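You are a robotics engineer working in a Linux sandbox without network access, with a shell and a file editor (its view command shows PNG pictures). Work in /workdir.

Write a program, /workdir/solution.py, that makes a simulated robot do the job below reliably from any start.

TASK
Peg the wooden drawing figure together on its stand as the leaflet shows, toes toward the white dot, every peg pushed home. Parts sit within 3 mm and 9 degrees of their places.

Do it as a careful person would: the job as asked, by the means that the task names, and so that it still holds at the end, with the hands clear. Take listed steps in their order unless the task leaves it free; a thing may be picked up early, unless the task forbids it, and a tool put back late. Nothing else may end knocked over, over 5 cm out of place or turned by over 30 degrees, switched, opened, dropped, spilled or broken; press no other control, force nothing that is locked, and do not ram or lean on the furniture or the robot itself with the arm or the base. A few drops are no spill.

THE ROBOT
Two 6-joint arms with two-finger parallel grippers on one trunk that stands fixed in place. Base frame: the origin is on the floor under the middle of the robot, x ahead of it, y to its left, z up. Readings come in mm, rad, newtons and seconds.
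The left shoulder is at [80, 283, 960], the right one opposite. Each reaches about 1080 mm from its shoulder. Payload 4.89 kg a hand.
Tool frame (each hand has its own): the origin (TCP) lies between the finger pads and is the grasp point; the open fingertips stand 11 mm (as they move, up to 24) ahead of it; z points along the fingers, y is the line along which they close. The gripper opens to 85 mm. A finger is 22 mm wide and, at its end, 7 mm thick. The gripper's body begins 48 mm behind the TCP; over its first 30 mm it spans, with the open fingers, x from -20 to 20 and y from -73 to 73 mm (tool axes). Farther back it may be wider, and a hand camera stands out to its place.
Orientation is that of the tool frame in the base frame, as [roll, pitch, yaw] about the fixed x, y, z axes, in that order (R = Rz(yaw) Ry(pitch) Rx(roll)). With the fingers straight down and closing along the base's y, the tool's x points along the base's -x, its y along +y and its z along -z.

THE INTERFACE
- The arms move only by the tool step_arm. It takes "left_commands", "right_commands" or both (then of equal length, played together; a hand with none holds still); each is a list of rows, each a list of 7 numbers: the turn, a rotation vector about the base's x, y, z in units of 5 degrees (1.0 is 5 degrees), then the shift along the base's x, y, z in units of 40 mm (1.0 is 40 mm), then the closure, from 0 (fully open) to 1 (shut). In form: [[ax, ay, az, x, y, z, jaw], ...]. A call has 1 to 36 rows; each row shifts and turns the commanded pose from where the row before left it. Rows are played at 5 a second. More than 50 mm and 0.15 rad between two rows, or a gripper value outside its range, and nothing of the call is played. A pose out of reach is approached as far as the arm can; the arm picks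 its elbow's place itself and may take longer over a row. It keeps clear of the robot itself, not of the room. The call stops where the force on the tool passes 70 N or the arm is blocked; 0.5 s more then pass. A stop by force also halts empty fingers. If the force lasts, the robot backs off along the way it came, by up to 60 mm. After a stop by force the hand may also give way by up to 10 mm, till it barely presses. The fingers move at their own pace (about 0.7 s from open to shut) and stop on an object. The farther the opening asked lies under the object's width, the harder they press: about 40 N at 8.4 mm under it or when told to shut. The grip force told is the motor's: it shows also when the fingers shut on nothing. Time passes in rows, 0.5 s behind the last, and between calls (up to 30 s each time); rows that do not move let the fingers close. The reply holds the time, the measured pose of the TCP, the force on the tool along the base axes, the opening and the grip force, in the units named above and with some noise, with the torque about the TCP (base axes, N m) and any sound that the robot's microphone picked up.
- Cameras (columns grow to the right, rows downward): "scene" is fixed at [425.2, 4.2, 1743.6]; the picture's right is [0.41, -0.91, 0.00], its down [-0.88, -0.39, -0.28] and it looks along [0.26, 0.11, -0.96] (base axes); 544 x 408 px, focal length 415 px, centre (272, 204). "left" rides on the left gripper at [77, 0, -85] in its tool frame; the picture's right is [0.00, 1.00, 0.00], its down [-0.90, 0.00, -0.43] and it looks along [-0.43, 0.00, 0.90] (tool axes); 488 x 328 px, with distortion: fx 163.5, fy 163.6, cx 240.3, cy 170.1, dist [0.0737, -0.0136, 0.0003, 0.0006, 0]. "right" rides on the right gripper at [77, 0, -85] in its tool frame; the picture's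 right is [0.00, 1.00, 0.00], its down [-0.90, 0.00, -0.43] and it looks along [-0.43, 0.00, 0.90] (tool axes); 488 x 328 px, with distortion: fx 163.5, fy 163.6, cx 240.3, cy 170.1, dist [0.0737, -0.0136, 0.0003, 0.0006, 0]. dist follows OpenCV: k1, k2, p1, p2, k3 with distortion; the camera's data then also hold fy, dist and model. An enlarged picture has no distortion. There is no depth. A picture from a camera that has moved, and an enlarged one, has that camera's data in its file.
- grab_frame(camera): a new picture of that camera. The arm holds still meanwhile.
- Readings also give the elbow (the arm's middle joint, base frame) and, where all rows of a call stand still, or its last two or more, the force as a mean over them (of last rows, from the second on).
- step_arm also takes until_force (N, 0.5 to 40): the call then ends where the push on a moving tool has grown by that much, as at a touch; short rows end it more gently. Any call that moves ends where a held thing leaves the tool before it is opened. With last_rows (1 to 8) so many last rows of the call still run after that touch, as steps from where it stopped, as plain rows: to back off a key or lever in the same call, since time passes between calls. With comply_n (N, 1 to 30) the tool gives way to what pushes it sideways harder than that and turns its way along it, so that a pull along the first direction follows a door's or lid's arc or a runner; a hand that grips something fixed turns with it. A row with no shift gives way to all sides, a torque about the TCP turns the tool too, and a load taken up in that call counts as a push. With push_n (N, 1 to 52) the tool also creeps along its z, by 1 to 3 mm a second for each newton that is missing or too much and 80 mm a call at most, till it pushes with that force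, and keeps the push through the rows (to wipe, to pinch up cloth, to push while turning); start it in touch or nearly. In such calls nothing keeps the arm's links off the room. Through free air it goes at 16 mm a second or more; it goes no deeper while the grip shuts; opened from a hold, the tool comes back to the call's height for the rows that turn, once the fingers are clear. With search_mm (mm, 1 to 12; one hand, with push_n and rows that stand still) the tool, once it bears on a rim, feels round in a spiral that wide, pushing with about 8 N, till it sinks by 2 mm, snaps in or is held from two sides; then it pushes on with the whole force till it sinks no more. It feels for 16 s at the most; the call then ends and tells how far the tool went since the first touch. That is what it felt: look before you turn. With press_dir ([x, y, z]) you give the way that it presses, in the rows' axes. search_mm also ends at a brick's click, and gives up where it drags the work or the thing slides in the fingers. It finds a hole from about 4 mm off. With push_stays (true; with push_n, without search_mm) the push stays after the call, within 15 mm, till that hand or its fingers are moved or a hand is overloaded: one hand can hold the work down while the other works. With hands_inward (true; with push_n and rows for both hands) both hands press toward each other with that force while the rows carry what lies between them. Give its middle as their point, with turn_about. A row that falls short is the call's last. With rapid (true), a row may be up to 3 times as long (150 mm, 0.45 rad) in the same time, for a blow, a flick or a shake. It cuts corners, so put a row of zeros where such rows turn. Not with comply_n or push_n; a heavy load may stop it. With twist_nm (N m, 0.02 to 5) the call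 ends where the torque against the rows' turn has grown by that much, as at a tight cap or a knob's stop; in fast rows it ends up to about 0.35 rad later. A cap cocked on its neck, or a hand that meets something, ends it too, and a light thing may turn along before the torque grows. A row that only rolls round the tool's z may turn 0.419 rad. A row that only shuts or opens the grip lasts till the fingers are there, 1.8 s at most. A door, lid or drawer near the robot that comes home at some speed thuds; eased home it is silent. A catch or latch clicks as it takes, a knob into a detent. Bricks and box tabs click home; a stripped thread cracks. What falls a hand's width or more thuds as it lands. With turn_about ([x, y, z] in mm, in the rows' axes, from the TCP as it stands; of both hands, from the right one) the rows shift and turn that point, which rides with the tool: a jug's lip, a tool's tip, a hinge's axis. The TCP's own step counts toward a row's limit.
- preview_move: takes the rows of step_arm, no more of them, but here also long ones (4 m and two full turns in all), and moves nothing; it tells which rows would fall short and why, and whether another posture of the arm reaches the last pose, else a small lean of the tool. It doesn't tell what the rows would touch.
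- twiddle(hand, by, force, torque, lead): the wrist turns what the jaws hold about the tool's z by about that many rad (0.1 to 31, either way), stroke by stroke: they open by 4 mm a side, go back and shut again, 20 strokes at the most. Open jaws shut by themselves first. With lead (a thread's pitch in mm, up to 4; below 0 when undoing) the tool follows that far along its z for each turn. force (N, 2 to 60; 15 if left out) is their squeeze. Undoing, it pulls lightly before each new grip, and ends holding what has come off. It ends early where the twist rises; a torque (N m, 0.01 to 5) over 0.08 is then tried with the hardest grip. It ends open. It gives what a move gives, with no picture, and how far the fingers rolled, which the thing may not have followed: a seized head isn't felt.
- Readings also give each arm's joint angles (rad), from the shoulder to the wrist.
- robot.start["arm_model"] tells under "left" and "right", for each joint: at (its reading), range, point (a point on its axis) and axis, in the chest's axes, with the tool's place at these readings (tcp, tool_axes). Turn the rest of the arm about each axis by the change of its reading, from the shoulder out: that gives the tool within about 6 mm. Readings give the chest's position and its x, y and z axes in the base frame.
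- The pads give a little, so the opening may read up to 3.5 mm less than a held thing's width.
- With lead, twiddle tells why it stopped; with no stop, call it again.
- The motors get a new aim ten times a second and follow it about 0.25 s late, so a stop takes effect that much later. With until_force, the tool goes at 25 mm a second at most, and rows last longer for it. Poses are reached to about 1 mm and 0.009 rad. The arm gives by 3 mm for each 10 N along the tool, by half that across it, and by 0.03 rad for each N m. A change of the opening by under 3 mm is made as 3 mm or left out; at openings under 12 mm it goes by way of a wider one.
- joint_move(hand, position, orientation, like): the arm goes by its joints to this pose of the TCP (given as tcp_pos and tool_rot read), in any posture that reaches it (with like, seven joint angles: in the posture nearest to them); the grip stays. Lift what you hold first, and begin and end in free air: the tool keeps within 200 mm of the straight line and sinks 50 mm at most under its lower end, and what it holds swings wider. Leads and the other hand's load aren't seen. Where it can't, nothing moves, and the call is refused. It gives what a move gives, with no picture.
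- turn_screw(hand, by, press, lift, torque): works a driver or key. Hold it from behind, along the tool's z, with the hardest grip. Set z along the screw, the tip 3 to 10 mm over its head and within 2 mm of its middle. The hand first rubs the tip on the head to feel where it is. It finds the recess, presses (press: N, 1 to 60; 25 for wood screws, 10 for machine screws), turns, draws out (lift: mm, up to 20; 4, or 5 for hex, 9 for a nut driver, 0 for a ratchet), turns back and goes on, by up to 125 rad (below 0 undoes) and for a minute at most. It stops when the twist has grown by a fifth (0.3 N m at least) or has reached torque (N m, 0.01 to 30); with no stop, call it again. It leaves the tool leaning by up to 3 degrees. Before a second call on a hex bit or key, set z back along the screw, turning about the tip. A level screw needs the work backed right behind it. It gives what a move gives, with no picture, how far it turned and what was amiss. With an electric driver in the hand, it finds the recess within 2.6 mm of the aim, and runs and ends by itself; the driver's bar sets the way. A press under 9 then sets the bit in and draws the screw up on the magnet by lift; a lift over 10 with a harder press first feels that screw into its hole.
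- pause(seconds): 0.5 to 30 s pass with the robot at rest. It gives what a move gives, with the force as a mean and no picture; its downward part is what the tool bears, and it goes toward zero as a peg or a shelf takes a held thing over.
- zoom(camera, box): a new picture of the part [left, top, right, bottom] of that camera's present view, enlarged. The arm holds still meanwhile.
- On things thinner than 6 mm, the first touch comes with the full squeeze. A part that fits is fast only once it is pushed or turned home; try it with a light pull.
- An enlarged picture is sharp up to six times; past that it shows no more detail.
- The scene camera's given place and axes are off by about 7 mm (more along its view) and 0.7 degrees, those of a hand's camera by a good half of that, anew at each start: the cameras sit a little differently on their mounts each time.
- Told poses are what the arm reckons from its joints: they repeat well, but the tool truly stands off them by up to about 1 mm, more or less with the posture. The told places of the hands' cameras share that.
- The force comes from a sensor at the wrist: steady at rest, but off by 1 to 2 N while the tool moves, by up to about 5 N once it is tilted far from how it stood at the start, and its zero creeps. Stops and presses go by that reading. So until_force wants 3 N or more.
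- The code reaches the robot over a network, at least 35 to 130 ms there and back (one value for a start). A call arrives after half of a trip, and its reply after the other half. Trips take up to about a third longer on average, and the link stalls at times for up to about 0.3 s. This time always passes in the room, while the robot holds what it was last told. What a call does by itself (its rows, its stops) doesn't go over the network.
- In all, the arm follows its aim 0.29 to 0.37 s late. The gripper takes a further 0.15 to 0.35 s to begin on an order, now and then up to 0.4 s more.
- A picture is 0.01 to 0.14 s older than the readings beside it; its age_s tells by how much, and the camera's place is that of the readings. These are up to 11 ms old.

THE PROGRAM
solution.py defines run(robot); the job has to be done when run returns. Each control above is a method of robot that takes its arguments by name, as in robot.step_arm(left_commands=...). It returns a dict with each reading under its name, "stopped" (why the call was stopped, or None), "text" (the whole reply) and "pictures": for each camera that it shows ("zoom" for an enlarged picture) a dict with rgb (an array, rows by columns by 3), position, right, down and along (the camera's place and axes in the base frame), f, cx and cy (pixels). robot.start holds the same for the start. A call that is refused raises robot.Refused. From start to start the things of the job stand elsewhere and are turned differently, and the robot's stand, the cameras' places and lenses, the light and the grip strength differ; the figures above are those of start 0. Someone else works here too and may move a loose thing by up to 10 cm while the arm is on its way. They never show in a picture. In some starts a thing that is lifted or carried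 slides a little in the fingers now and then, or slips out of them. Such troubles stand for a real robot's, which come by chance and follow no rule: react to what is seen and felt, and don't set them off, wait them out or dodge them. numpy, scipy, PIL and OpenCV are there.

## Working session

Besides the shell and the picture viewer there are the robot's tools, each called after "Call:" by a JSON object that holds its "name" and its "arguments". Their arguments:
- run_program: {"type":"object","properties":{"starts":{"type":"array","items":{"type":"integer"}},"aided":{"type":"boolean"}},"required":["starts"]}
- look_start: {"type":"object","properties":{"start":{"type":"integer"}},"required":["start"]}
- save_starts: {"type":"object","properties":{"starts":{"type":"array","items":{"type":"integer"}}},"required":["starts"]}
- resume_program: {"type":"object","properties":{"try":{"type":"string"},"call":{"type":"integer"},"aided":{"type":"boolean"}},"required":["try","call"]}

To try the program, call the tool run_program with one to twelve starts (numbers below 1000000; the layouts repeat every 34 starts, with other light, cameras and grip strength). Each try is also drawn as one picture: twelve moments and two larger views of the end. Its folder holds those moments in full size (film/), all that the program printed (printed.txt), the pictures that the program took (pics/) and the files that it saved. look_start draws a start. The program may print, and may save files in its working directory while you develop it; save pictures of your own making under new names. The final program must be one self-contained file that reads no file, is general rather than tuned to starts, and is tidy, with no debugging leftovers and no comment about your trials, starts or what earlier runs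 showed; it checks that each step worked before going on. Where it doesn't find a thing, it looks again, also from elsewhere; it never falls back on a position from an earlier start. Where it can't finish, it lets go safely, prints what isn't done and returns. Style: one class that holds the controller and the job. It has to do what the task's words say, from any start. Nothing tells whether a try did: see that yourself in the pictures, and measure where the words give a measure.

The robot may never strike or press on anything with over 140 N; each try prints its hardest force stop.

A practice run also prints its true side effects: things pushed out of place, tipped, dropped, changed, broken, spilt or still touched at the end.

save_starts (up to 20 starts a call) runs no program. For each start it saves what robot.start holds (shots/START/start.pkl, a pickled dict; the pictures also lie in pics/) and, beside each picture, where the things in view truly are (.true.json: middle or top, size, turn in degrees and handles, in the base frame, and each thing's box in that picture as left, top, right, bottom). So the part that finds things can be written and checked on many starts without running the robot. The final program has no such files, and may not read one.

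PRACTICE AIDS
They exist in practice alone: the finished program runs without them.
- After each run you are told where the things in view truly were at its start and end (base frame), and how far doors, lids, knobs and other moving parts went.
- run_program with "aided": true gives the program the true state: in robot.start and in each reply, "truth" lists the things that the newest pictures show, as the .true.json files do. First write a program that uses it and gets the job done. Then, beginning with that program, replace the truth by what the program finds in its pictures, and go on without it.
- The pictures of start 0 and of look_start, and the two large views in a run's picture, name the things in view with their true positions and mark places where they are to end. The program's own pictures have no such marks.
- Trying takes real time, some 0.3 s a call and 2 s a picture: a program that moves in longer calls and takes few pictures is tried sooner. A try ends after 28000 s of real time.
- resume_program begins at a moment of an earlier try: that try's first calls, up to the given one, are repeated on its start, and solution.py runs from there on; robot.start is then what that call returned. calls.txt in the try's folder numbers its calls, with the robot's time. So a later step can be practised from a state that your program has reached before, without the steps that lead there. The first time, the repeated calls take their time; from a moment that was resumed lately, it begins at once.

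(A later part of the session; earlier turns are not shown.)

View /workdir/runs/027_start49/film.png

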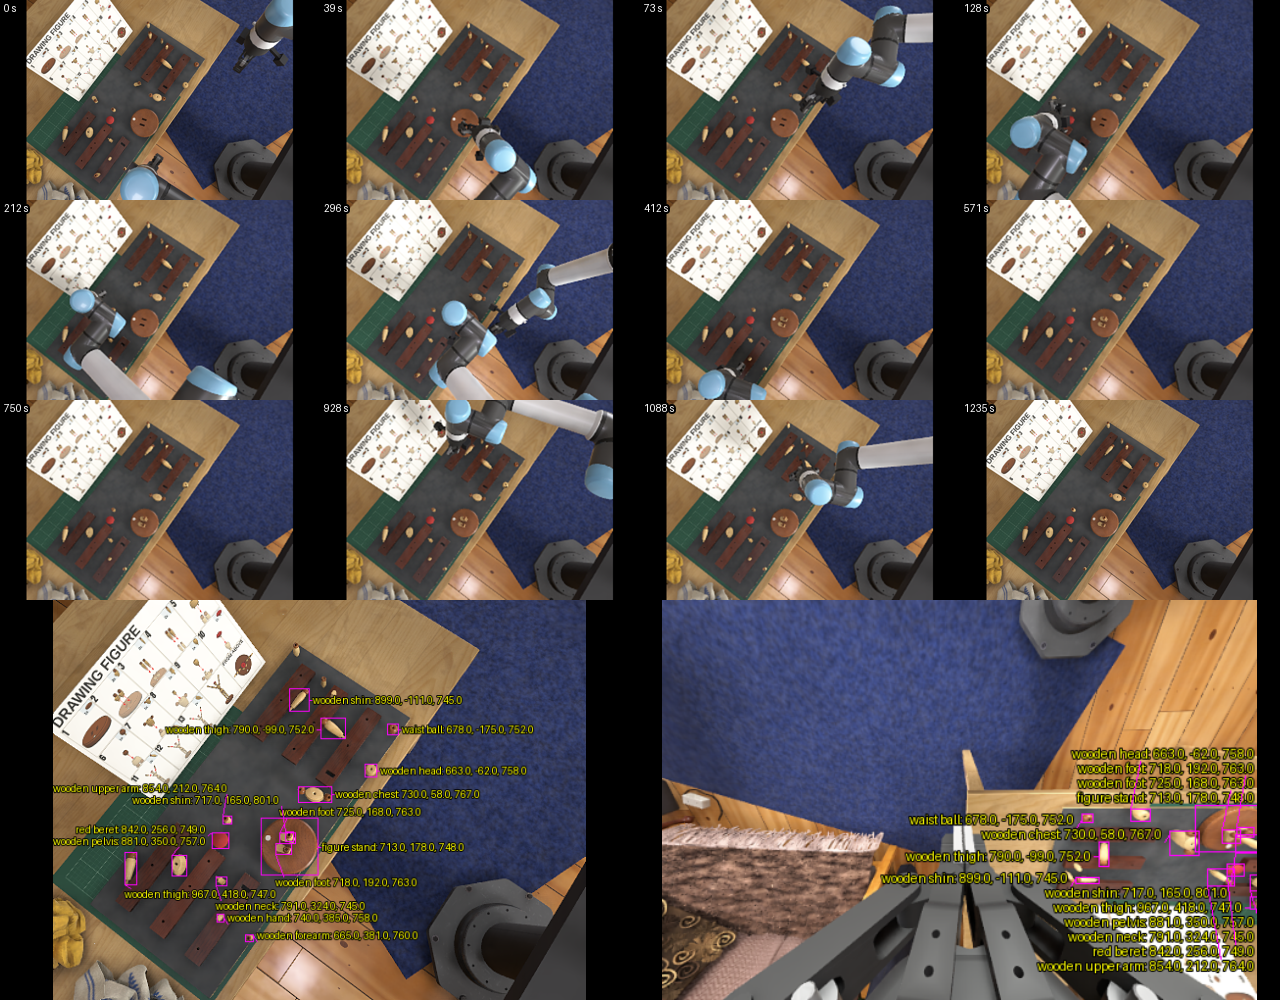

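```bash
cd /workdir; cat dev/p1_geometry.py | sed -n 1,330p
```

```text
"""Pegs the wooden drawing figure together on its stand. Lengths are in mm, angles in rad."""
import functools
import itertools
from types import SimpleNamespace

import cv2
import numpy as np
from scipy import ndimage, sparse
from scipy.spatial import ConvexHull, cKDTree
from scipy.spatial.transform import Rotation

X, Y, Z = np.eye(3)
ORIGIN = np.zeros(3)
rad = np.radians


# ---------------------------------------------------------------- poses (4 x 4 matrices)

def norm(v):
    return np.sqrt(np.einsum("...i,...i", v, v))


def cross(a, b):
    return a[..., [1, 2, 0]] * b[..., [2, 0, 1]] - a[..., [2, 0, 1]] * b[..., [1, 2, 0]]


def unit(v):
    v = np.asarray(v, float)
    return v / np.maximum(norm(v), 1e-12)[..., None]


def frame(axes=np.eye(3), origin=(0, 0, 0)):
    axes, origin = np.asarray(axes, float), np.asarray(origin, float)
    T = np.zeros(np.broadcast_shapes(axes.shape[:-2], origin.shape[:-1]) + (4, 4))
    T[..., :3, :3], T[..., :3, 3], T[..., 3, 3] = axes, origin, 1
    return T


def shift(v):
    return frame(origin=v)


def spin(rotvec):
    rotvec = np.array(rotvec, float)
    return frame(Rotation.from_rotvec(rotvec.reshape(-1, 3)).as_matrix().reshape(rotvec.shape + (3,)))


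def inv(T):
    return np.linalg.inv(T)


def apply(T, points):
    """Points (m, 3) under one pose or many: (..., m, 3)."""
    return points @ np.swapaxes(T[..., :3, :3], -1, -2) + T[..., None, :3, 3]


def point(T, p):
    return T[..., :3, :3] @ np.asarray(p, float) + T[..., :3, 3]


def turn_between(A, B):
    """The rotation vector, in base axes, that turns pose A into pose B."""
    return Rotation.from_matrix(B[..., :3, :3] @ np.swapaxes(A[..., :3, :3], -1, -2)).as_rotvec()


def nudged(T, twist, centre):
    """Pose T turned by twist[:3] about the point centre and shifted by twist[3:]."""
    return shift(centre + twist[..., 3:]) @ spin(twist[..., :3]) @ shift(-centre) @ T


def swing(a, b):
    """The least turn that takes direction a to direction b."""
    axis = cross(a, b)
    angle = np.arctan2(norm(axis), a @ b)
    return spin(angle * unit(axis if norm(axis) > 1e-9 else cross(a, np.array([0.6, 0.8, 0.1]))))


def angle_between(a, b):
    return np.arccos(np.clip((unit(a) * unit(b)).sum(-1), -1, 1))


def bearing(azimuth, elevation=0.0):
    azimuth, elevation = np.broadcast_arrays(azimuth, elevation)
    return np.stack([np.cos(azimuth) * np.cos(elevation), np.sin(azimuth) * np.cos(elevation),
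                     np.sin(elevation)], -1)


def grid(*axes):
    return np.stack(np.meshgrid(*axes, indexing="ij"), -1).reshape(-1, len(axes)).astype(float)


def among(item, items):
    return any(item is one for one in items)


def without(item, items):
    return [one for one in items if one is not item]


def thinned(points, cell):
    return points[np.unique(np.floor(points / cell).astype(int), axis=0, return_index=True)[1]]


# ---------------------------------------------------------------- the kit

LIGHT, BROWN, RED, MAHOGANY, WHITE, DARK = range(6)
PEG = 10.0                      # length of every peg
HIP = 12.5                      # half the distance between the legs
STAND_HEIGHT, BOARD_HEIGHT, RACK_HEIGHT = 20.0, 8.0, 12.0
BOARD = np.array([165.0, 380.0])                # half the size of the felt board
RACK_PLACES = grid((-89, 6, 101), (-235, 235), [RACK_HEIGHT])       # on the board
SHOULDERS = [shift([29.05 * s, 0, 38.4]) @ spin(rad(30) * s * Y) @ shift(7 * Z) for s in (-1, 1)]
CIRCLE = bearing(np.arange(32) * np.pi / 16)
ANY_TURN = spin(np.arange(24)[:, None] * Z * np.pi / 12)


def loft(*rings):
    """Points on level circles, each given as (height, radius)."""
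    return np.concatenate([radius * CIRCLE + height * Z for height, radius in rings])


def oval(flatness, *rings):
    return loft(*rings) * [1, flatness, 1]


def ball(height, radius, low, high):
    """A ball on the z axis, cut off flat at the heights low and high."""
    ends = np.arcsin(np.clip((np.array([low, high]) - height) / radius, -0.999, 0.999))
    return loft(*[(height + radius * np.sin(a), radius * np.cos(a)) for a in np.linspace(*ends, 11)])


def rounded(corners, radius):
    return (corners[:, None] + radius * unit(grid(*[(-1, -0.4, 0.4, 1)] * 3))).reshape(-1, 3)


def solid(points, paint=LIGHT):
    """A convex piece of a thing."""
    hull = ConvexHull(points)
    points = points[hull.vertices]
    centre = (points.min(0) + points.max(0)) / 2
    return SimpleNamespace(points=points, paint=paint, facing=None, centre=centre,
                           radius=norm(points - centre).max(),
                           planes=np.unique(hull.equations.round(4), axis=0))


def mark(points, facing, paint, owner=0):
    """A flat convex patch on piece number owner; its rim shows from the side it is facing."""
    return SimpleNamespace(points=points, paint=paint, owner=owner,
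                           facing=np.broadcast_to(facing, points.shape))


def hole(mouth, owner):
    """The bore of a peg hole, where it begins under the countersink."""
    return mark(apply(mouth, loft((-1.3, 2.52))), unit(Z - CIRCLE) @ mouth[:3, :3].T, DARK, owner)


def peg(x=0.0):
    return solid(loft((-PEG, 1.65), (1.2 - PEG, 2.55), (0, 2.55)) + x * X)


def depth_in(piece, points):
    return -(points @ piece.planes[:, :3].T + piece.planes[:, 3]).max(-1)


def make_shape(pieces, fold=0, sockets=(), grips=(), rims=(), cell=2.0):
    """fold: in how many turns about z the thing looks the same (0: round).

    grips: (a point between the pads, the closing direction, a cost), in the thing's own axes.
    rims: more points, beyond the pieces, that the fingers have to reckon with.
    """
    solids = [piece for piece in pieces if piece.facing is None]
    corners = np.concatenate([piece.points for piece in solids])
    low, high = corners.min(0), corners.max(0)
    cells = grid(*[np.arange(-n, n + 1) * cell for n in np.ceil((high - low) / 2 / cell)]) + (low + high) / 2
    depths = np.stack([depth_in(piece, cells) for piece in solids])
    inside, nearest = depths.max(0) > 0, depths.argmax(0)
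    skin = [thinned(corners, cell), *rims]
    for k, piece in enumerate(solids):
        near = cells[(nearest == k) & (np.abs(depths[k]) < cell / 2)]
        plane = piece.planes[(near @ piece.planes[:, :3].T + piece.planes[:, 3]).argmax(1)]
        skin.append(near - plane[:, :3] * ((near * plane[:, :3]).sum(1) + plane[:, 3])[:, None])
    around = grid(*[np.arange(a - 8, b + 8, 2.5) for a, b in zip(low, high)])
    apart = cKDTree(np.concatenate(skin)).query(around)[0]
    outside = np.max([depth_in(piece, around) for piece in solids], 0) < 0
    paints = np.array([piece.paint for piece in solids])[nearest[inside]]
    centre = cells[inside].mean(0)
    hull = ConvexHull(corners)
    return SimpleNamespace(
        pieces=pieces, fold=fold, sockets=list(sockets), grips=list(grips), centre=centre,
        corners=corners[hull.vertices], skin=np.concatenate(skin), core=cells[inside], paints=paints,
        halo=around[outside & (apart > 4) & (apart < 7)],
        radius=norm(corners - centre).max(), volume=inside.sum() * cell ** 3,
        turns=ANY_TURN[::24 // (fold or 24)],
        rests=resting_ways(hull, centre, fold))


def resting_ways(hull, centre, fold):
    """The directions, in a thing's own axes, that can point up when it lies at rest; lowest first."""
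    planes = hull.equations
    heights = -(planes[:, :3] @ centre + planes[:, 3])
    feet = centre + heights[:, None] * planes[:, :3]
    stable = (feet @ planes[:, :3].T + planes[:, 3]).max(1) < 0.005
    ways = []
    for up in -planes[stable, :3][np.argsort(heights[stable])]:
        if fold == 0:
            up = np.array([0, np.hypot(up[0], up[1]), up[2]])
        elif fold == 2 and up @ [0.3, 1, 0] < 0:
            up = up * [-1, -1, 1]
        if all(angle_between(up, known) > rad(17) for known in ways):
            ways.append(up)
    return ways


def lies_steady(shape, up):
    """Whether the thing, lying with that direction up, would have to rise to tip over."""
    ups = unit(up + 0.25 * apply(swing(Z, up), CIRCLE)) if shape.fold else point(spin([-0.25 * X, 0.25 * X]), up)
    heights = ((shape.centre - shape.corners) @ np.r_[[up], ups].T).max(0)
    return heights[1:].min() > heights[0] + 0.1


def limb(rings, joint, length):
    """A turned limb with a peg below and a ball, given as (height, radius), on top."""
    mouth, belly = shift(length * Z), max(rings, key=lambda ring: ring[1])[0]
    pieces = [solid(loft(*rings)), solid(ball(*joint, rings[-1][0] - 1, length), BROWN), peg(), hole(mouth, 1)]
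    return make_shape(pieces, 0, [mouth], [(belly * Z, Y, 0), (0.45 * belly * Z, Y, 1), (joint[0] * Z, Y, 1.5), (belly * Z, Z, 1.5)])


def make_kit():
    def top(height):
        return shift(height * Z)

    def mirrored(rows):
        return np.array([(s * x, y, z) for x, y, z in rows for s in (-1, 1)], float)

    slots = [shift(s * HIP * X) for s in (-1, 1)]
    sole = mirrored([(x, y, z) for x, y in ((4.65, -5.75), (6.8, 19.4), (1.75, 23.95)) for z in (0, 7.05)])
    sole = rounded(sole, 1.8)
    sole[:, 2] = np.maximum(sole[:, 2], 0)
    tenon = grid((-3.95, 3.95), (-4.85, 16.95), (-PEG, 0))
    palm = mirrored([(x, y, z) for x, z in ((3.1, 2.1), (5.45, 10.1), (4.6, 18.1), (3.1, 23.9)) for y in (-1.95, 1.95)])
    return {
        "stand": make_shape(
            [solid(loft((-16.1, 62.1), (-3.05, 62.1), (0, 58.2)), BROWN),
             mark(loft((0.28, 6.1)) + 48.1 * Y, Z, WHITE),
             *[mark(apply(slot, grid((-4.13, 4.13), (-5.13, 17.13), [0])), Z, DARK) for slot in slots]],
            1, [top(0.6) @ slot for slot in slots], cell=4.0),
        "rack": make_shape([solid(grid((-20, 20), (-105, 105), (-RACK_HEIGHT, 0)), MAHOGANY)], 2, cell=4.0),
        "foot": make_shape(
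            [solid(sole), solid(ball(14.2, 7.55, 8, 20), BROWN), solid(tenon), hole(top(20), 1)],
            1, [top(20)],
            [(10 * Y + 4.5 * Z, X, 0.6), (14.5 * Z, X, 2), (14.5 * Z, Y, 2), (5 * Z, Z, 2),
             *[(9 * Y + (4.5 + 3 * up) * Z, unit(Y + 0.09 * side * X), 0.7 * abs(side) + 0.6 * up)
               for up, side in grid((0, 1), (-1, 0, 1))]]),
        "shin": limb([(0, 5.3), (20.5, 7.2), (32.3, 8.15), (43, 6.5)], (49.4, 7.4), 55),
        "thigh": limb([(0, 6.45), (26.2, 10.3), (36, 10.5), (43, 10), (46.5, 7.3)], (52.35, 9.1), 60),
        "pelvis": make_shape(
            [solid(oval(0.64, (0, 19.15), (4, 22.6), (13, 22.1), (24, 18.1), (28, 14.2))),
             peg(-HIP), peg(HIP), hole(top(28), 0)],
            2, [top(28)], [(8 * Z, Y, 0), (8 * Z, X, 1), (9 * Z, Z, 2)]),
        "waist": make_shape(
            [solid(ball(8.8, 11.45, 0, 18), BROWN), peg(), hole(top(18), 0)],
            0, [top(18)], [(8.8 * Z, Y, 0), (4 * Z, Z, 2), *[(8.8 * Z, unit(Y + s * Z), 1) for s in (-0.5, 0.5)]]),
        "chest": make_shape(
            [solid(oval(0.68, (0, 13.3), (14, 19.3), (33, 21.6), (41, 19.55), (44, 14.1))),
             *[solid(apply(mouth, ball(-7, 8.45, -16, 0)), BROWN) for mouth in SHOULDERS],
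             peg(), hole(top(44), 0), hole(SHOULDERS[0], 1), hole(SHOULDERS[1], 2)],
            2, [top(44), *SHOULDERS],
            [(31 * Z, Y, 0), (15 * Z, X, 1.5), (40 * Z, X, 1), (17 * Z, Z, 2)],
            [apply(mouth, loft((0, 7.9))) for mouth in SHOULDERS]),
        "neck": make_shape(
            [solid(loft((0, 7.55), (4.3, 5.8))), solid(loft((4.3, 5.8), (14, 6.65))), peg(), hole(top(14), 1)],
            0, [top(14)], [(12 * Z, Y, 0), (5 * Z, Y, 0.3), (2 * Z, Z, 2)]),
        "head": make_shape(
            [solid(loft((0, 5.65), (5, 9.55), (15, 12.55), (21, 13.05), (27, 11.8), (30, 9))),
             peg(), hole(top(30), 0)],
            0, [top(30)], [(20 * Z, Y, 0), (10 * Z, Z, 2)]),
        "beret": make_shape(
            [solid(loft((0, 11.7), (3.4, 17.45), (7.2, 17.45), (11.1, 13), (12.4, 3)), RED),
             solid(loft((12, 2.2), (15.6, 1.2)), RED), peg()],
            0, [], [(5.3 * Z, Y, 0)]),
        "upper arm": limb([(0, 5.8), (13.9, 7.65), (24.8, 7.05), (32.7, 5.7)], (38.7, 6.6), 43),
        "forearm": limb([(0, 5.3), (10.5, 6.2), (18, 5.6), (25.1, 4.95)], (30.55, 5.87), 34),
        "hand": make_shape(
            [solid(rounded(palm, 2.15)), peg()],
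            2, [], [(14 * Z, Y, 0), (11 * Z, X, 1), (8 * Z, Z, 2), *[(z * Z - 1.3 * Y, X, 2) for z in (11, 14)]]),
    }


KIT = make_kit()
# The leaflet's steps: the part, how many of it, and the part that it is pegged into.
STEPS = [("foot", 2, "stand"), ("shin", 2, "foot"), ("thigh", 2, "shin"), ("pelvis", 1, "thigh"),
         ("waist", 1, "pelvis"), ("chest", 1, "waist"), ("neck", 1, "chest"), ("head", 1, "neck"),
         ("beret", 1, "head"), ("upper arm", 2, "chest"), ("forearm", 2, "upper arm"), ("hand", 2, "forearm")]
LEG_PARTS = ("foot", "shin", "thigh")
ARM_PARTS = ("upper arm", "forearm", "hand")


def thing(kind, T, shape=None):
    return SimpleNamespace(kind=kind, shape=shape or KIT[kind], T=T)


def middle(body):
    return point(body.T, body.shape.centre)


def put(bodies, poses):
    for body, T in zip(bodies, poses):
        body.T = T


def move(bodies, motion):
    put(bodies, [motion @ body.T for body in bodies])


def astride(thighs, like):
    """The pelvis's place on the two thighs, turned about as the pose like."""
    tops = [point(thigh.T, thigh.shape.sockets[0][:3, 3]) for thigh in thighs]
    x = unit(tops[1] - tops[0]) * np.sign((tops[1] - tops[0]) @ like[:3, 0])
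    y = unit(cross(Z, x))
    return frame(np.stack([x, y, cross(x, y)], 1), np.mean(tops, 0))
```

```bash
cd /workdir; cat dev/p2_arm.py; cat dev/debug.py; cat dev/t_mc.py
```

```text
# ---------------------------------------------------------------- the arms

SIDE = {"left": 1.0, "right": -1.0}
OTHER = {"left": "right", "right": "left"}
OPEN = 85.3                                     # the widest opening of the fingers
TIGHT = 1.0                                     # the least gap that the fingers leave to other things
BERTH = 15.0                                    # what the arm's housings leave on top of that
JOINT_LOW = np.array([-2.0, -1.2, 0.3, -1.05, 0.33, -2.97])
JOINT_HIGH = np.array([2.0, 1.8, 2.7, 4.66, 2.81, 2.97])
PARKED = np.array([-0.5, -0.15, 1.75, 1.6, np.pi / 2, -0.5])


def forward(hand, q):
    """The tool's pose, and the links as (from, to, radius), for joint angles (..., 6)."""
    s = SIDE[hand]
    out = bearing(-s * q[..., 0])
    across = s * cross(out, Z)
    lift, bend, pitch, wrist, roll = (a[..., None] for a in (
        q[..., 1], q[..., 1] + q[..., 2], q[..., 1] + q[..., 2] - q[..., 3], q[..., 4], s * q[..., 5]))
    shoulder = np.array([60, 420 * s, 960.0]) + 0 * out
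    elbow = shoulder + 425 * (np.sin(lift) * out + np.cos(lift) * Z)
    cuff = elbow + 392 * (np.sin(bend) * out + np.cos(bend) * Z)
    link = np.cos(pitch) * out - np.sin(pitch) * Z
    knuckle = cuff + 134 * across
    centre = knuckle + 100 * link
    z = np.cos(wrist) * across - s * np.sin(wrist) * cross(across, link)
    x = -np.cos(roll) * link + np.sin(roll) * cross(z, link)
    tool = frame(np.stack([x, cross(z, x), z], -1), centre + 242 * z)
    links = [(shoulder + 138 * across, elbow + 138 * across, 68, 6), (elbow, cuff, 52, 8),
             (cuff - 20 * across, knuckle, 48, 4), (knuckle - 25 * link, centre, 48, 4),
             (centre - 25 * z, centre, 48, 2), (centre + 25 * z, centre + 95 * z, 47, 3)]
    return tool, links


def inverse(hand, tool):
    """Joint angles for tool poses (..., 4, 4), and how far they stay from their limits (< 0: no)."""
    s = SIDE[hand]
    x, z = tool[..., :3, 0], tool[..., :3, 2]
    centre = tool[..., :3, 3] - 242 * z - [60, 420 * s, 960]
    reach = np.sqrt(np.maximum(centre[..., 0] ** 2 + centre[..., 1] ** 2 - 134 ** 2, 1))
    azimuth = np.arctan2(centre[..., 1], centre[..., 0]) + s * np.arctan2(134, reach)
    out = bearing(azimuth)
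    left = cross(Z, out)
    link = unit(cross(z, left))
    pitch = np.arctan2(-link[..., 2], (link * out).sum(-1))
    ahead, up = reach - 100 * np.cos(pitch), centre[..., 2] + 100 * np.sin(pitch)
    bend = np.arccos(np.clip((ahead ** 2 + up ** 2 - 425 ** 2 - 392 ** 2) / (2 * 425 * 392), -1, 1))
    lift = np.arctan2(ahead, up) - np.arctan2(392 * np.sin(bend), 425 + 392 * np.cos(bend))
    q = np.stack([-s * azimuth, lift, bend, (lift + bend - pitch + 1.335) % (2 * np.pi) - 1.335,
                  np.arccos(np.clip(-s * (z * left).sum(-1), -1, 1)),
                  s * np.arctan2((cross(link, x) * z).sum(-1), -(link * x).sum(-1))], -1)
    return q, np.minimum(q - JOINT_LOW, JOINT_HIGH - q).min(-1)


def sweep(hand, start, stop, speed=1.0):
    """The tool's poses, row by row, as the joints turn evenly from start to stop at that share of the full speed."""
    fine = forward(hand, np.linspace(start, stop, 41))[0]
    pace = max(norm(turn_between(fine[:-1], fine[1:])).max() / 0.14,
               norm(np.diff(fine[:, :3, 3], axis=0)).max() / 46, np.abs(stop - start).max() / 40 / 0.17)
    return forward(hand, np.linspace(start, stop, int(40 * pace / speed) + 2)[1:])[0]


def fingertip(gap):
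    """How far the fingertips stand ahead of the TCP."""
    return np.sqrt(58.5 ** 2 - (gap / 2 - 5.5) ** 2) - 34.4


@functools.lru_cache(64)
def gripper_balls(gap):
    """Balls (x, y, z, radius) that fill the gripper, in the tool's axes."""
    half, tip = gap / 2, fingertip(gap)
    elbow = np.array([half + 23, tip - 50])
    crank = np.array([64 - 4 * (1 - gap / OPEN), -86 + 23 * (1 - gap / OPEN)])
    side = [grid((-10.5, -5, 0, 5, 10.5), (half + 0.5, half + 6.5), [tip - 0.5], [0.5]),
            grid((-7.5, -2.5, 2.5, 7.5), [half + 3.6], tip - np.arange(3.6, 38, 5), [3.6]),
            grid((-4.5, 0, 4.5), [half + 9.2], [tip - 9.7], [3.1]),
            grid((-3, 3), [half + 8.2], tip - np.array([15, 21, 27, 33]), [5.4]),
            grid((-9, 0, 9), (half + 7, half + 21), [tip - 47], [9.5]),
            grid((-9, 9), [0.6 * half + 8], [tip - 60], [10.5]),
            *[grid((-7, 7), [y], [z], [11]) for y, z in np.linspace(elbow, crank, 5)[1:]],
            grid([0], (14, 38), (-68, -85), [22]),
            grid([-42], [7], (-94, -111), [16.5])]
    body = [[0, 0, -118, 45], [52, 0, -114, 14], [82, 0, -99, 24]]
    return np.concatenate(side + [balls * [1, -1, 1, 1] for balls in side] + [body])


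def arm_balls(hand, q, gap, load=None):
    """Centres (..., m, 3) and radii (m) of balls that fill the arm, its gripper and the points load."""
    tool, links = forward(hand, q)
    balls = gripper_balls(gap)
    if load is not None:
        balls = np.concatenate([balls, np.c_[load, np.ones(len(load))]])
    centres = [apply(tool, balls[:, :3])] + [np.moveaxis(np.linspace(a, b, n), 0, -2) for a, b, _, n in links]
    return np.concatenate(centres, -2), np.concatenate([balls[:, 3]] + [[r] * n for _, _, r, n in links])


def sight_clearance(eye, points, centres, radii):
    """By how much the lines from eye (..., 3) to points (n, 3) pass the balls: (..., n)."""
    rays, offsets = points - eye[..., None, :], centres - eye[..., None, :]
    lengths = (rays ** 2).sum(-1)[..., None]
    dots = rays @ np.swapaxes(offsets, -1, -2)
    along = np.clip(dots / lengths, 0, 1)
    squares = (offsets ** 2).sum(-1)[..., None, :] - 2 * along * dots + along ** 2 * lengths
    return (np.sqrt(np.maximum(squares, 0)) - radii).min(-1, initial=1e3)


def ball_gaps(centres, radii, fixed, fixed_radii):
    """The least gap between each set of balls (n, m, 3) and the fixed balls."""
    keep = fixed_radii > 3
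    fixed, fixed_radii = fixed[keep], fixed_radii[keep]
    squares = (centres ** 2).sum(-1)[..., None] - 2 * centres @ fixed.T + (fixed ** 2).sum(-1)
    return (np.sqrt(np.maximum(squares, 0)) - radii[:, None] - fixed_radii).min((1, 2), initial=1e3)


def make_cloud(points, cell=10.0):
    """Points to keep clear of: all of them, a few of them, and a map of how far they are at the least."""
    corner = points.min(0) - 100
    empty = np.ones(((points.max(0) + 100 - corner) / cell).astype(int), bool)
    empty[tuple(((points - corner) / cell).astype(int).T)] = False
    return SimpleNamespace(fine=cKDTree(points, compact_nodes=False), coarse=cKDTree(thinned(points, 4), compact_nodes=False),
                           corner=corner, cell=cell, distances=cell * (ndimage.distance_transform_edt(empty) - 1.74))


def cloud_gaps(cloud, centres, radii, enough):
    """The least gap, up to enough (n), between each set of balls (n, m, 3) and the cloud."""
    cells = ((centres - cloud.corner) / cloud.cell).astype(int).clip(0, np.array(cloud.distances.shape) - 1)
    at_least = cloud.distances[cells[..., 0], cells[..., 1], cells[..., 2]] - radii
    for low, high, tree, slack in ((27, 90, cloud.coarse, 2), (6, 27, cloud.coarse, 1.5), (0, 6, cloud.fine, 0)):
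        rows, balls = np.nonzero((at_least < enough[:, None]) & (enough > -3)[:, None] & (radii > low) & (radii <= high))
        bound = high + slack + max(enough.max(), 1)
        np.minimum.at(enough, rows, tree.query(centres[rows, balls], distance_upper_bound=bound)[0] - radii[balls] - slack)
    return enough


def ways_to_hold(shape):
    """Poses of the tool, in a part's own axes, in which the pads grip it; with width and cost, the best first."""
    holds = []
    for centre, closing, cost in shape.grips:
        endwise = closing[2] > 0.9
        down = Y if endwise else unit(closing * closing[2] - Z)
        if endwise:
            leans = np.arange(0, 360 / shape.fold, 30) if shape.fold else [0]
        else:
            leans = np.arange(-135 if shape.fold == 1 else 0, 136, 7.5 if shape.fold == 2 else 15)
        for lean, depth, aside in grid(leans, (2.5, 5, 11, 18), (-7, 0, 7)):
            z = point(spin(rad(lean) * closing), down)
            axes = np.stack([cross(closing, z), closing, z], 1)
            skin = (shape.skin - centre) @ axes + [aside, 0, -depth]
            beyond = np.maximum(np.abs(skin[:, 0]) - 11, skin[:, 2])
            pinched, nearby = skin[(beyond < -0.5) & (skin[:, 2] > -37)], skin[beyond < 2.5]
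            width, mid = np.ptp(pinched[:, 1]), (pinched[:, 1].min() + pinched[:, 1].max()) / 2
            sides = [pinched[s * (pinched[:, 1] - mid) > width / 2 - 0.5][:, ::2] for s in (-1, 1)]
            bite = min(np.minimum(11 - np.abs(side[:, 0]), -side[:, 1]).max() for side in sides)
            flare = np.ptp(nearby[:, 1]) - width
            if width > OPEN - 6 or flare > 1.2 or bite < 3.2 or norm(sides[0][:, None] - sides[1]).min() > 0.15 * width + 1:
                continue
            tool = frame(axes, centre + axes @ [-aside, mid, depth - fingertip(width)])
            balls = gripper_balls(round(width) + 7)
            balls = balls[balls[:, 3] > 4]
            if (norm(apply(inv(tool), shape.skin[::3])[:, None] - balls[:, :3]) - balls[:, 3]).min() > 2:
                contact = centre + axes @ ([-aside, mid, depth] + np.insert(np.concatenate(sides).mean(0), 1, 0))
                price = (cost + 0.06 * abs(aside) + 3 / depth + flare + 0.02 * norm(contact - shape.centre)
                         + 0.3 * (lean / 90) ** 2 * (not endwise))
                holds += [(tool @ spin(turn * Z), width, contact, price) for turn in (0, np.pi)]
    layout = [("tool", float, (4, 4)), ("width", float), ("contact", float, 3), ("cost", float)]
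    return np.array(sorted(holds, key=lambda hold: hold[3]), layout).view(np.recarray)


def ground_gaps(shape, holds, up):
    """How far each hold keeps the gripper off the level ground on which the part rests with that direction up."""
    ups, gaps = up @ shape.turns[:, :3, :3], np.zeros(len(holds))
    for width in np.unique(holds.width.round()):
        some, balls = holds.width.round() == width, gripper_balls(width)
        heights = apply(holds.tool[some], balls[:, :3]) @ ups.T - balls[:, 3:]
        gaps[some] = heights.min(1).max(1) - (shape.corners @ up).min()
    return gaps


def repriced(holds, extra):
    """The holds with extra costs, the best first; those that cost too much are left out."""
    holds = holds.copy()
    holds.cost += extra
    return holds[np.argsort(holds.cost)[:np.isfinite(holds.cost).sum()]]
"""dev harness: records the calls, draws overlays"""
import os, sys, time, pickle
os.environ['OMP_NUM_THREADS']=os.environ['OPENBLAS_NUM_THREADS']='1'
import numpy as np, cv2
import core
from core import *
cv2.setNumThreads(1)
np.set_printoptions(suppress=True,precision=2,linewidth=170)
def draw(view,bodies,others=(),scale=1,crop=None,reach=None):
    im=view.image.copy(); im[view.free==0]=(im[view.free==0]*.6+[60,0,60]).astype(np.uint8)
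    o=np.zeros(2)
    if crop is not None:
        c=project(view,crop[0][None])[0]; h=crop[1]*pixels_per_mm(view,crop[0]); scale=crop[2]/2/h; o=c-h
    im=cv2.warpAffine(im,np.c_[np.eye(2)*scale,-o*scale],(crop[2],crop[2]) if crop is not None else (int(im.shape[1]*scale),int(im.shape[0]*scale)),flags=cv2.INTER_CUBIC)
    for b in bodies:
        rim=outline(b,view,list(bodies)+list(others))
        if rim is None: continue
        off,ql=find_edges(view,rim,max(.7,2/rim.scale)); good=(ql>.15)&(abs(off)<max(1,.35*rim.scale))
        for p,g in zip((project(view,rim.points)-o)*scale,good): cv2.circle(im,(int(p[0]*16),int(p[1]*16)),12,(0,255,255) if g else (255,0,255),-1,cv2.LINE_AA,4)
    return im
def pack(view):
    d=dict(vars(view)); d['image']=cv2.imencode('.png',view.image)[1]; d['free']=cv2.imencode('.png',view.free)[1]; return d
def unpack(d):
    v=SimpleNamespace(**d); v.image=cv2.imdecode(d['image'],-1); v.free=cv2.imdecode(d['free'],-1); return v
class Counted:
    """robot wrapper: counts the calls, logs them"""
    def __init__(s,robot,n=0): s.r=robot; s.n=n; s.start=robot.start; s.Refused=robot.Refused; s.log=open('calls.log','a')
    def __getattr__(s,k):
        f=getattr(s.r,k)
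        def g(**kw):
            s.n+=1; r=f(**kw)
            if k!='zoom': print(s.n,k,{a:(len(v) if a.endswith('commands') else v) for a,v in kw.items()},r.get('time'),*[r.get(h+k) for h in SIDE if h+'_commands' in kw for k in('_tcp_pos','_force','_finger_gap','_tool_rot')],str(r.get('stopped'))[:110],file=s.log,flush=True)
            if r.get('truth'): s.track(r['truth'])
            return r
        return g
    def track(s,truth):
        things=truth['things'] if isinstance(truth,dict) else truth
        known=s.__dict__.setdefault('known',[]); fresh=[]; used=[]
        for t in things:
            k=[u for u in known if u['name']==t['name'] and norm(np.subtract(u['centre'],t['centre']))<2.5 and not any(u is w for w in used)]
            (used.append(k[0]) if k else fresh.append(t))
        for t in fresh:
            k=sorted([u for u in known if u['name']==t['name'] and not any(u is w for w in used)],key=lambda u:norm(np.subtract(u['centre'],t['centre'])))
            twin=any(w in t['name'] for w in('foot','shin','thigh','arm','hand')) and sum(u['name']==t['name'] for u in known)<2
            if k and not (twin and norm(np.subtract(k[0]['centre'],t['centre']))>120):
                print(s.n,t['name'],k[0]['centre'],'->',t['centre'],'tilt',t['tilt'],'yaw',t['yaw'],file=open('truth.log','a')); k[0].update(t); used.append(k[0])
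            else: known.append(dict(t)); used.append(known[-1]); print(s.n,'NEW',t['name'],t['centre'],file=open('truth.log','a'))
class P(pickle.Pickler):
    def persistent_id(s,o):
        for k,v in KIT.items():
            if o is v: return k
        if isinstance(o,SimpleNamespace) and hasattr(o,'cloud'): return 'room'
class U(pickle.Unpickler):
    def persistent_load(s,k): return KIT.get(k)
def checkpoint(b,tag):
    d={k:v for k,v in vars(b).items() if k not in('robot','holds')}
    P(open(f'ck_{tag}.pkl','wb')).dump((d,b.robot.n if b.robot else 0)); print('ck',tag,b.robot.n,file=open('ck.txt','a'))
def restore(robot,path,cls=None):
    d,n=U(open(path,'rb')).load(); b=(cls or Builder).__new__(cls or Builder); vars(b).update(d)
    b.robot=Counted(robot,n) if robot else None
    return b
"""planner completeness: every kind in every resting way, random places"""
from exp import *
import glob
Builder.log=lambda *a:None
def last(run): return max(glob.glob(f'/workdir/dev/keep/{run}/ck_*.pkl'),key=lambda f:int(f.split('_')[-1][:-4]))
def setup(b,fig,T0,S0,kind,rng):
    n=[k for k,x in enumerate(fig) if x.kind==kind]; n=n[rng.integers(len(n))]
    B=b.board[:3,3]
    M=shift([B[0]+rng.uniform(-115,70),B[1]+rng.uniform(-40,40),S0[2,3]])@spin(rng.uniform(0,7)*Z)@inv(S0)
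    for o,T in zip(fig,T0): o.T=M@T
    b.figure=fig[:n]
def drop(b,kind,up,rng):
    sh=KIT[kind]; pts=np.concatenate([apply(x.T,x.shape.skin) for x in b.bodies()]); tree=cKDTree(pts)
    while True:
        p=b.board[:3,3]+[rng.uniform(-195,150),rng.uniform(-360,360),0]
        T=spin(rng.uniform(0,7)*Z)@swing(up,Z)@shift(-sh.centre)
        p[2]=ground(b.board,b.stand,p[None])[0]
        T=shift(p-apply(T,sh.corners)[:,2].min()*Z)@T
        g=ground(b.board,b.stand,apply(T,sh.corners))
        if np.ptp(g)==0 and g[0]<b.board[2,3]+1 and tree.query(apply(T,sh.skin))[0].min()>8: return thing(kind,T)
def regrip(b,g):
    p=g.part; p.T=g.target; p.grip=g; homes=g.place@p.shape.turns
    g.offset=inv(g.parents[0].T)@homes[norm(turn_between(g.target,homes)).argmin()]
    b.loose=[]; b.figure=b.figure+[p]
    try: b.grip_in_place(p,b.socket(g)); return True
    except Setback: return False
def trial(b,kind,parent,most=6):
    out=[]
    for k in range(most):
        g=b.choose(kind,parent)
        if np.isfinite(g.cost): return ''.join(out)+('+' if len(g.site.poses)==len(g.part.shape.turns) else 'T' if regrip(b,g) else 'T!')
        d=b.plan_detour(g.part,g.site)
        if d is None: out.append('x')
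        else:
            low=apply(d.target,d.part.shape.corners)[:,2].min()-b.board[2,3]; d.part.T=shift(-low*Z)@d.target; out.append('f' if low>1 else 'd')
        if out[-2:]==['x','x']: break
    return ''.join(out)+'!'
if __name__=='__main__':
    rng=np.random.default_rng(int(sys.argv[1])); N=int(sys.argv[2])
    bs=[resume(None,last(r)) for r in ('025_start2','025_start13')]
    base=[(b,list(b.figure),[x.T.copy() for x in b.figure],b.stand.T.copy()) for b in bs]
    for kind,_,parent in STEPS:
        if sys.argv[3:] and kind not in sys.argv[3:]: continue
        for up in KIT[kind].rests:
            t=time.time(); row=[]
            for k in range(N):
                b,fig,T0,S0=base[k%2]; b.loose=[]; setup(b,fig,T0,S0,kind,rng); b.loose=[drop(b,kind,up,rng)]
                row.append(trial(b,kind,parent))
            print(kind,fm(up,2),'steady' if lies_steady(KIT[kind],up) else 'wobbly',*row,f'{time.time()-t:.0f}s',flush=True)
```

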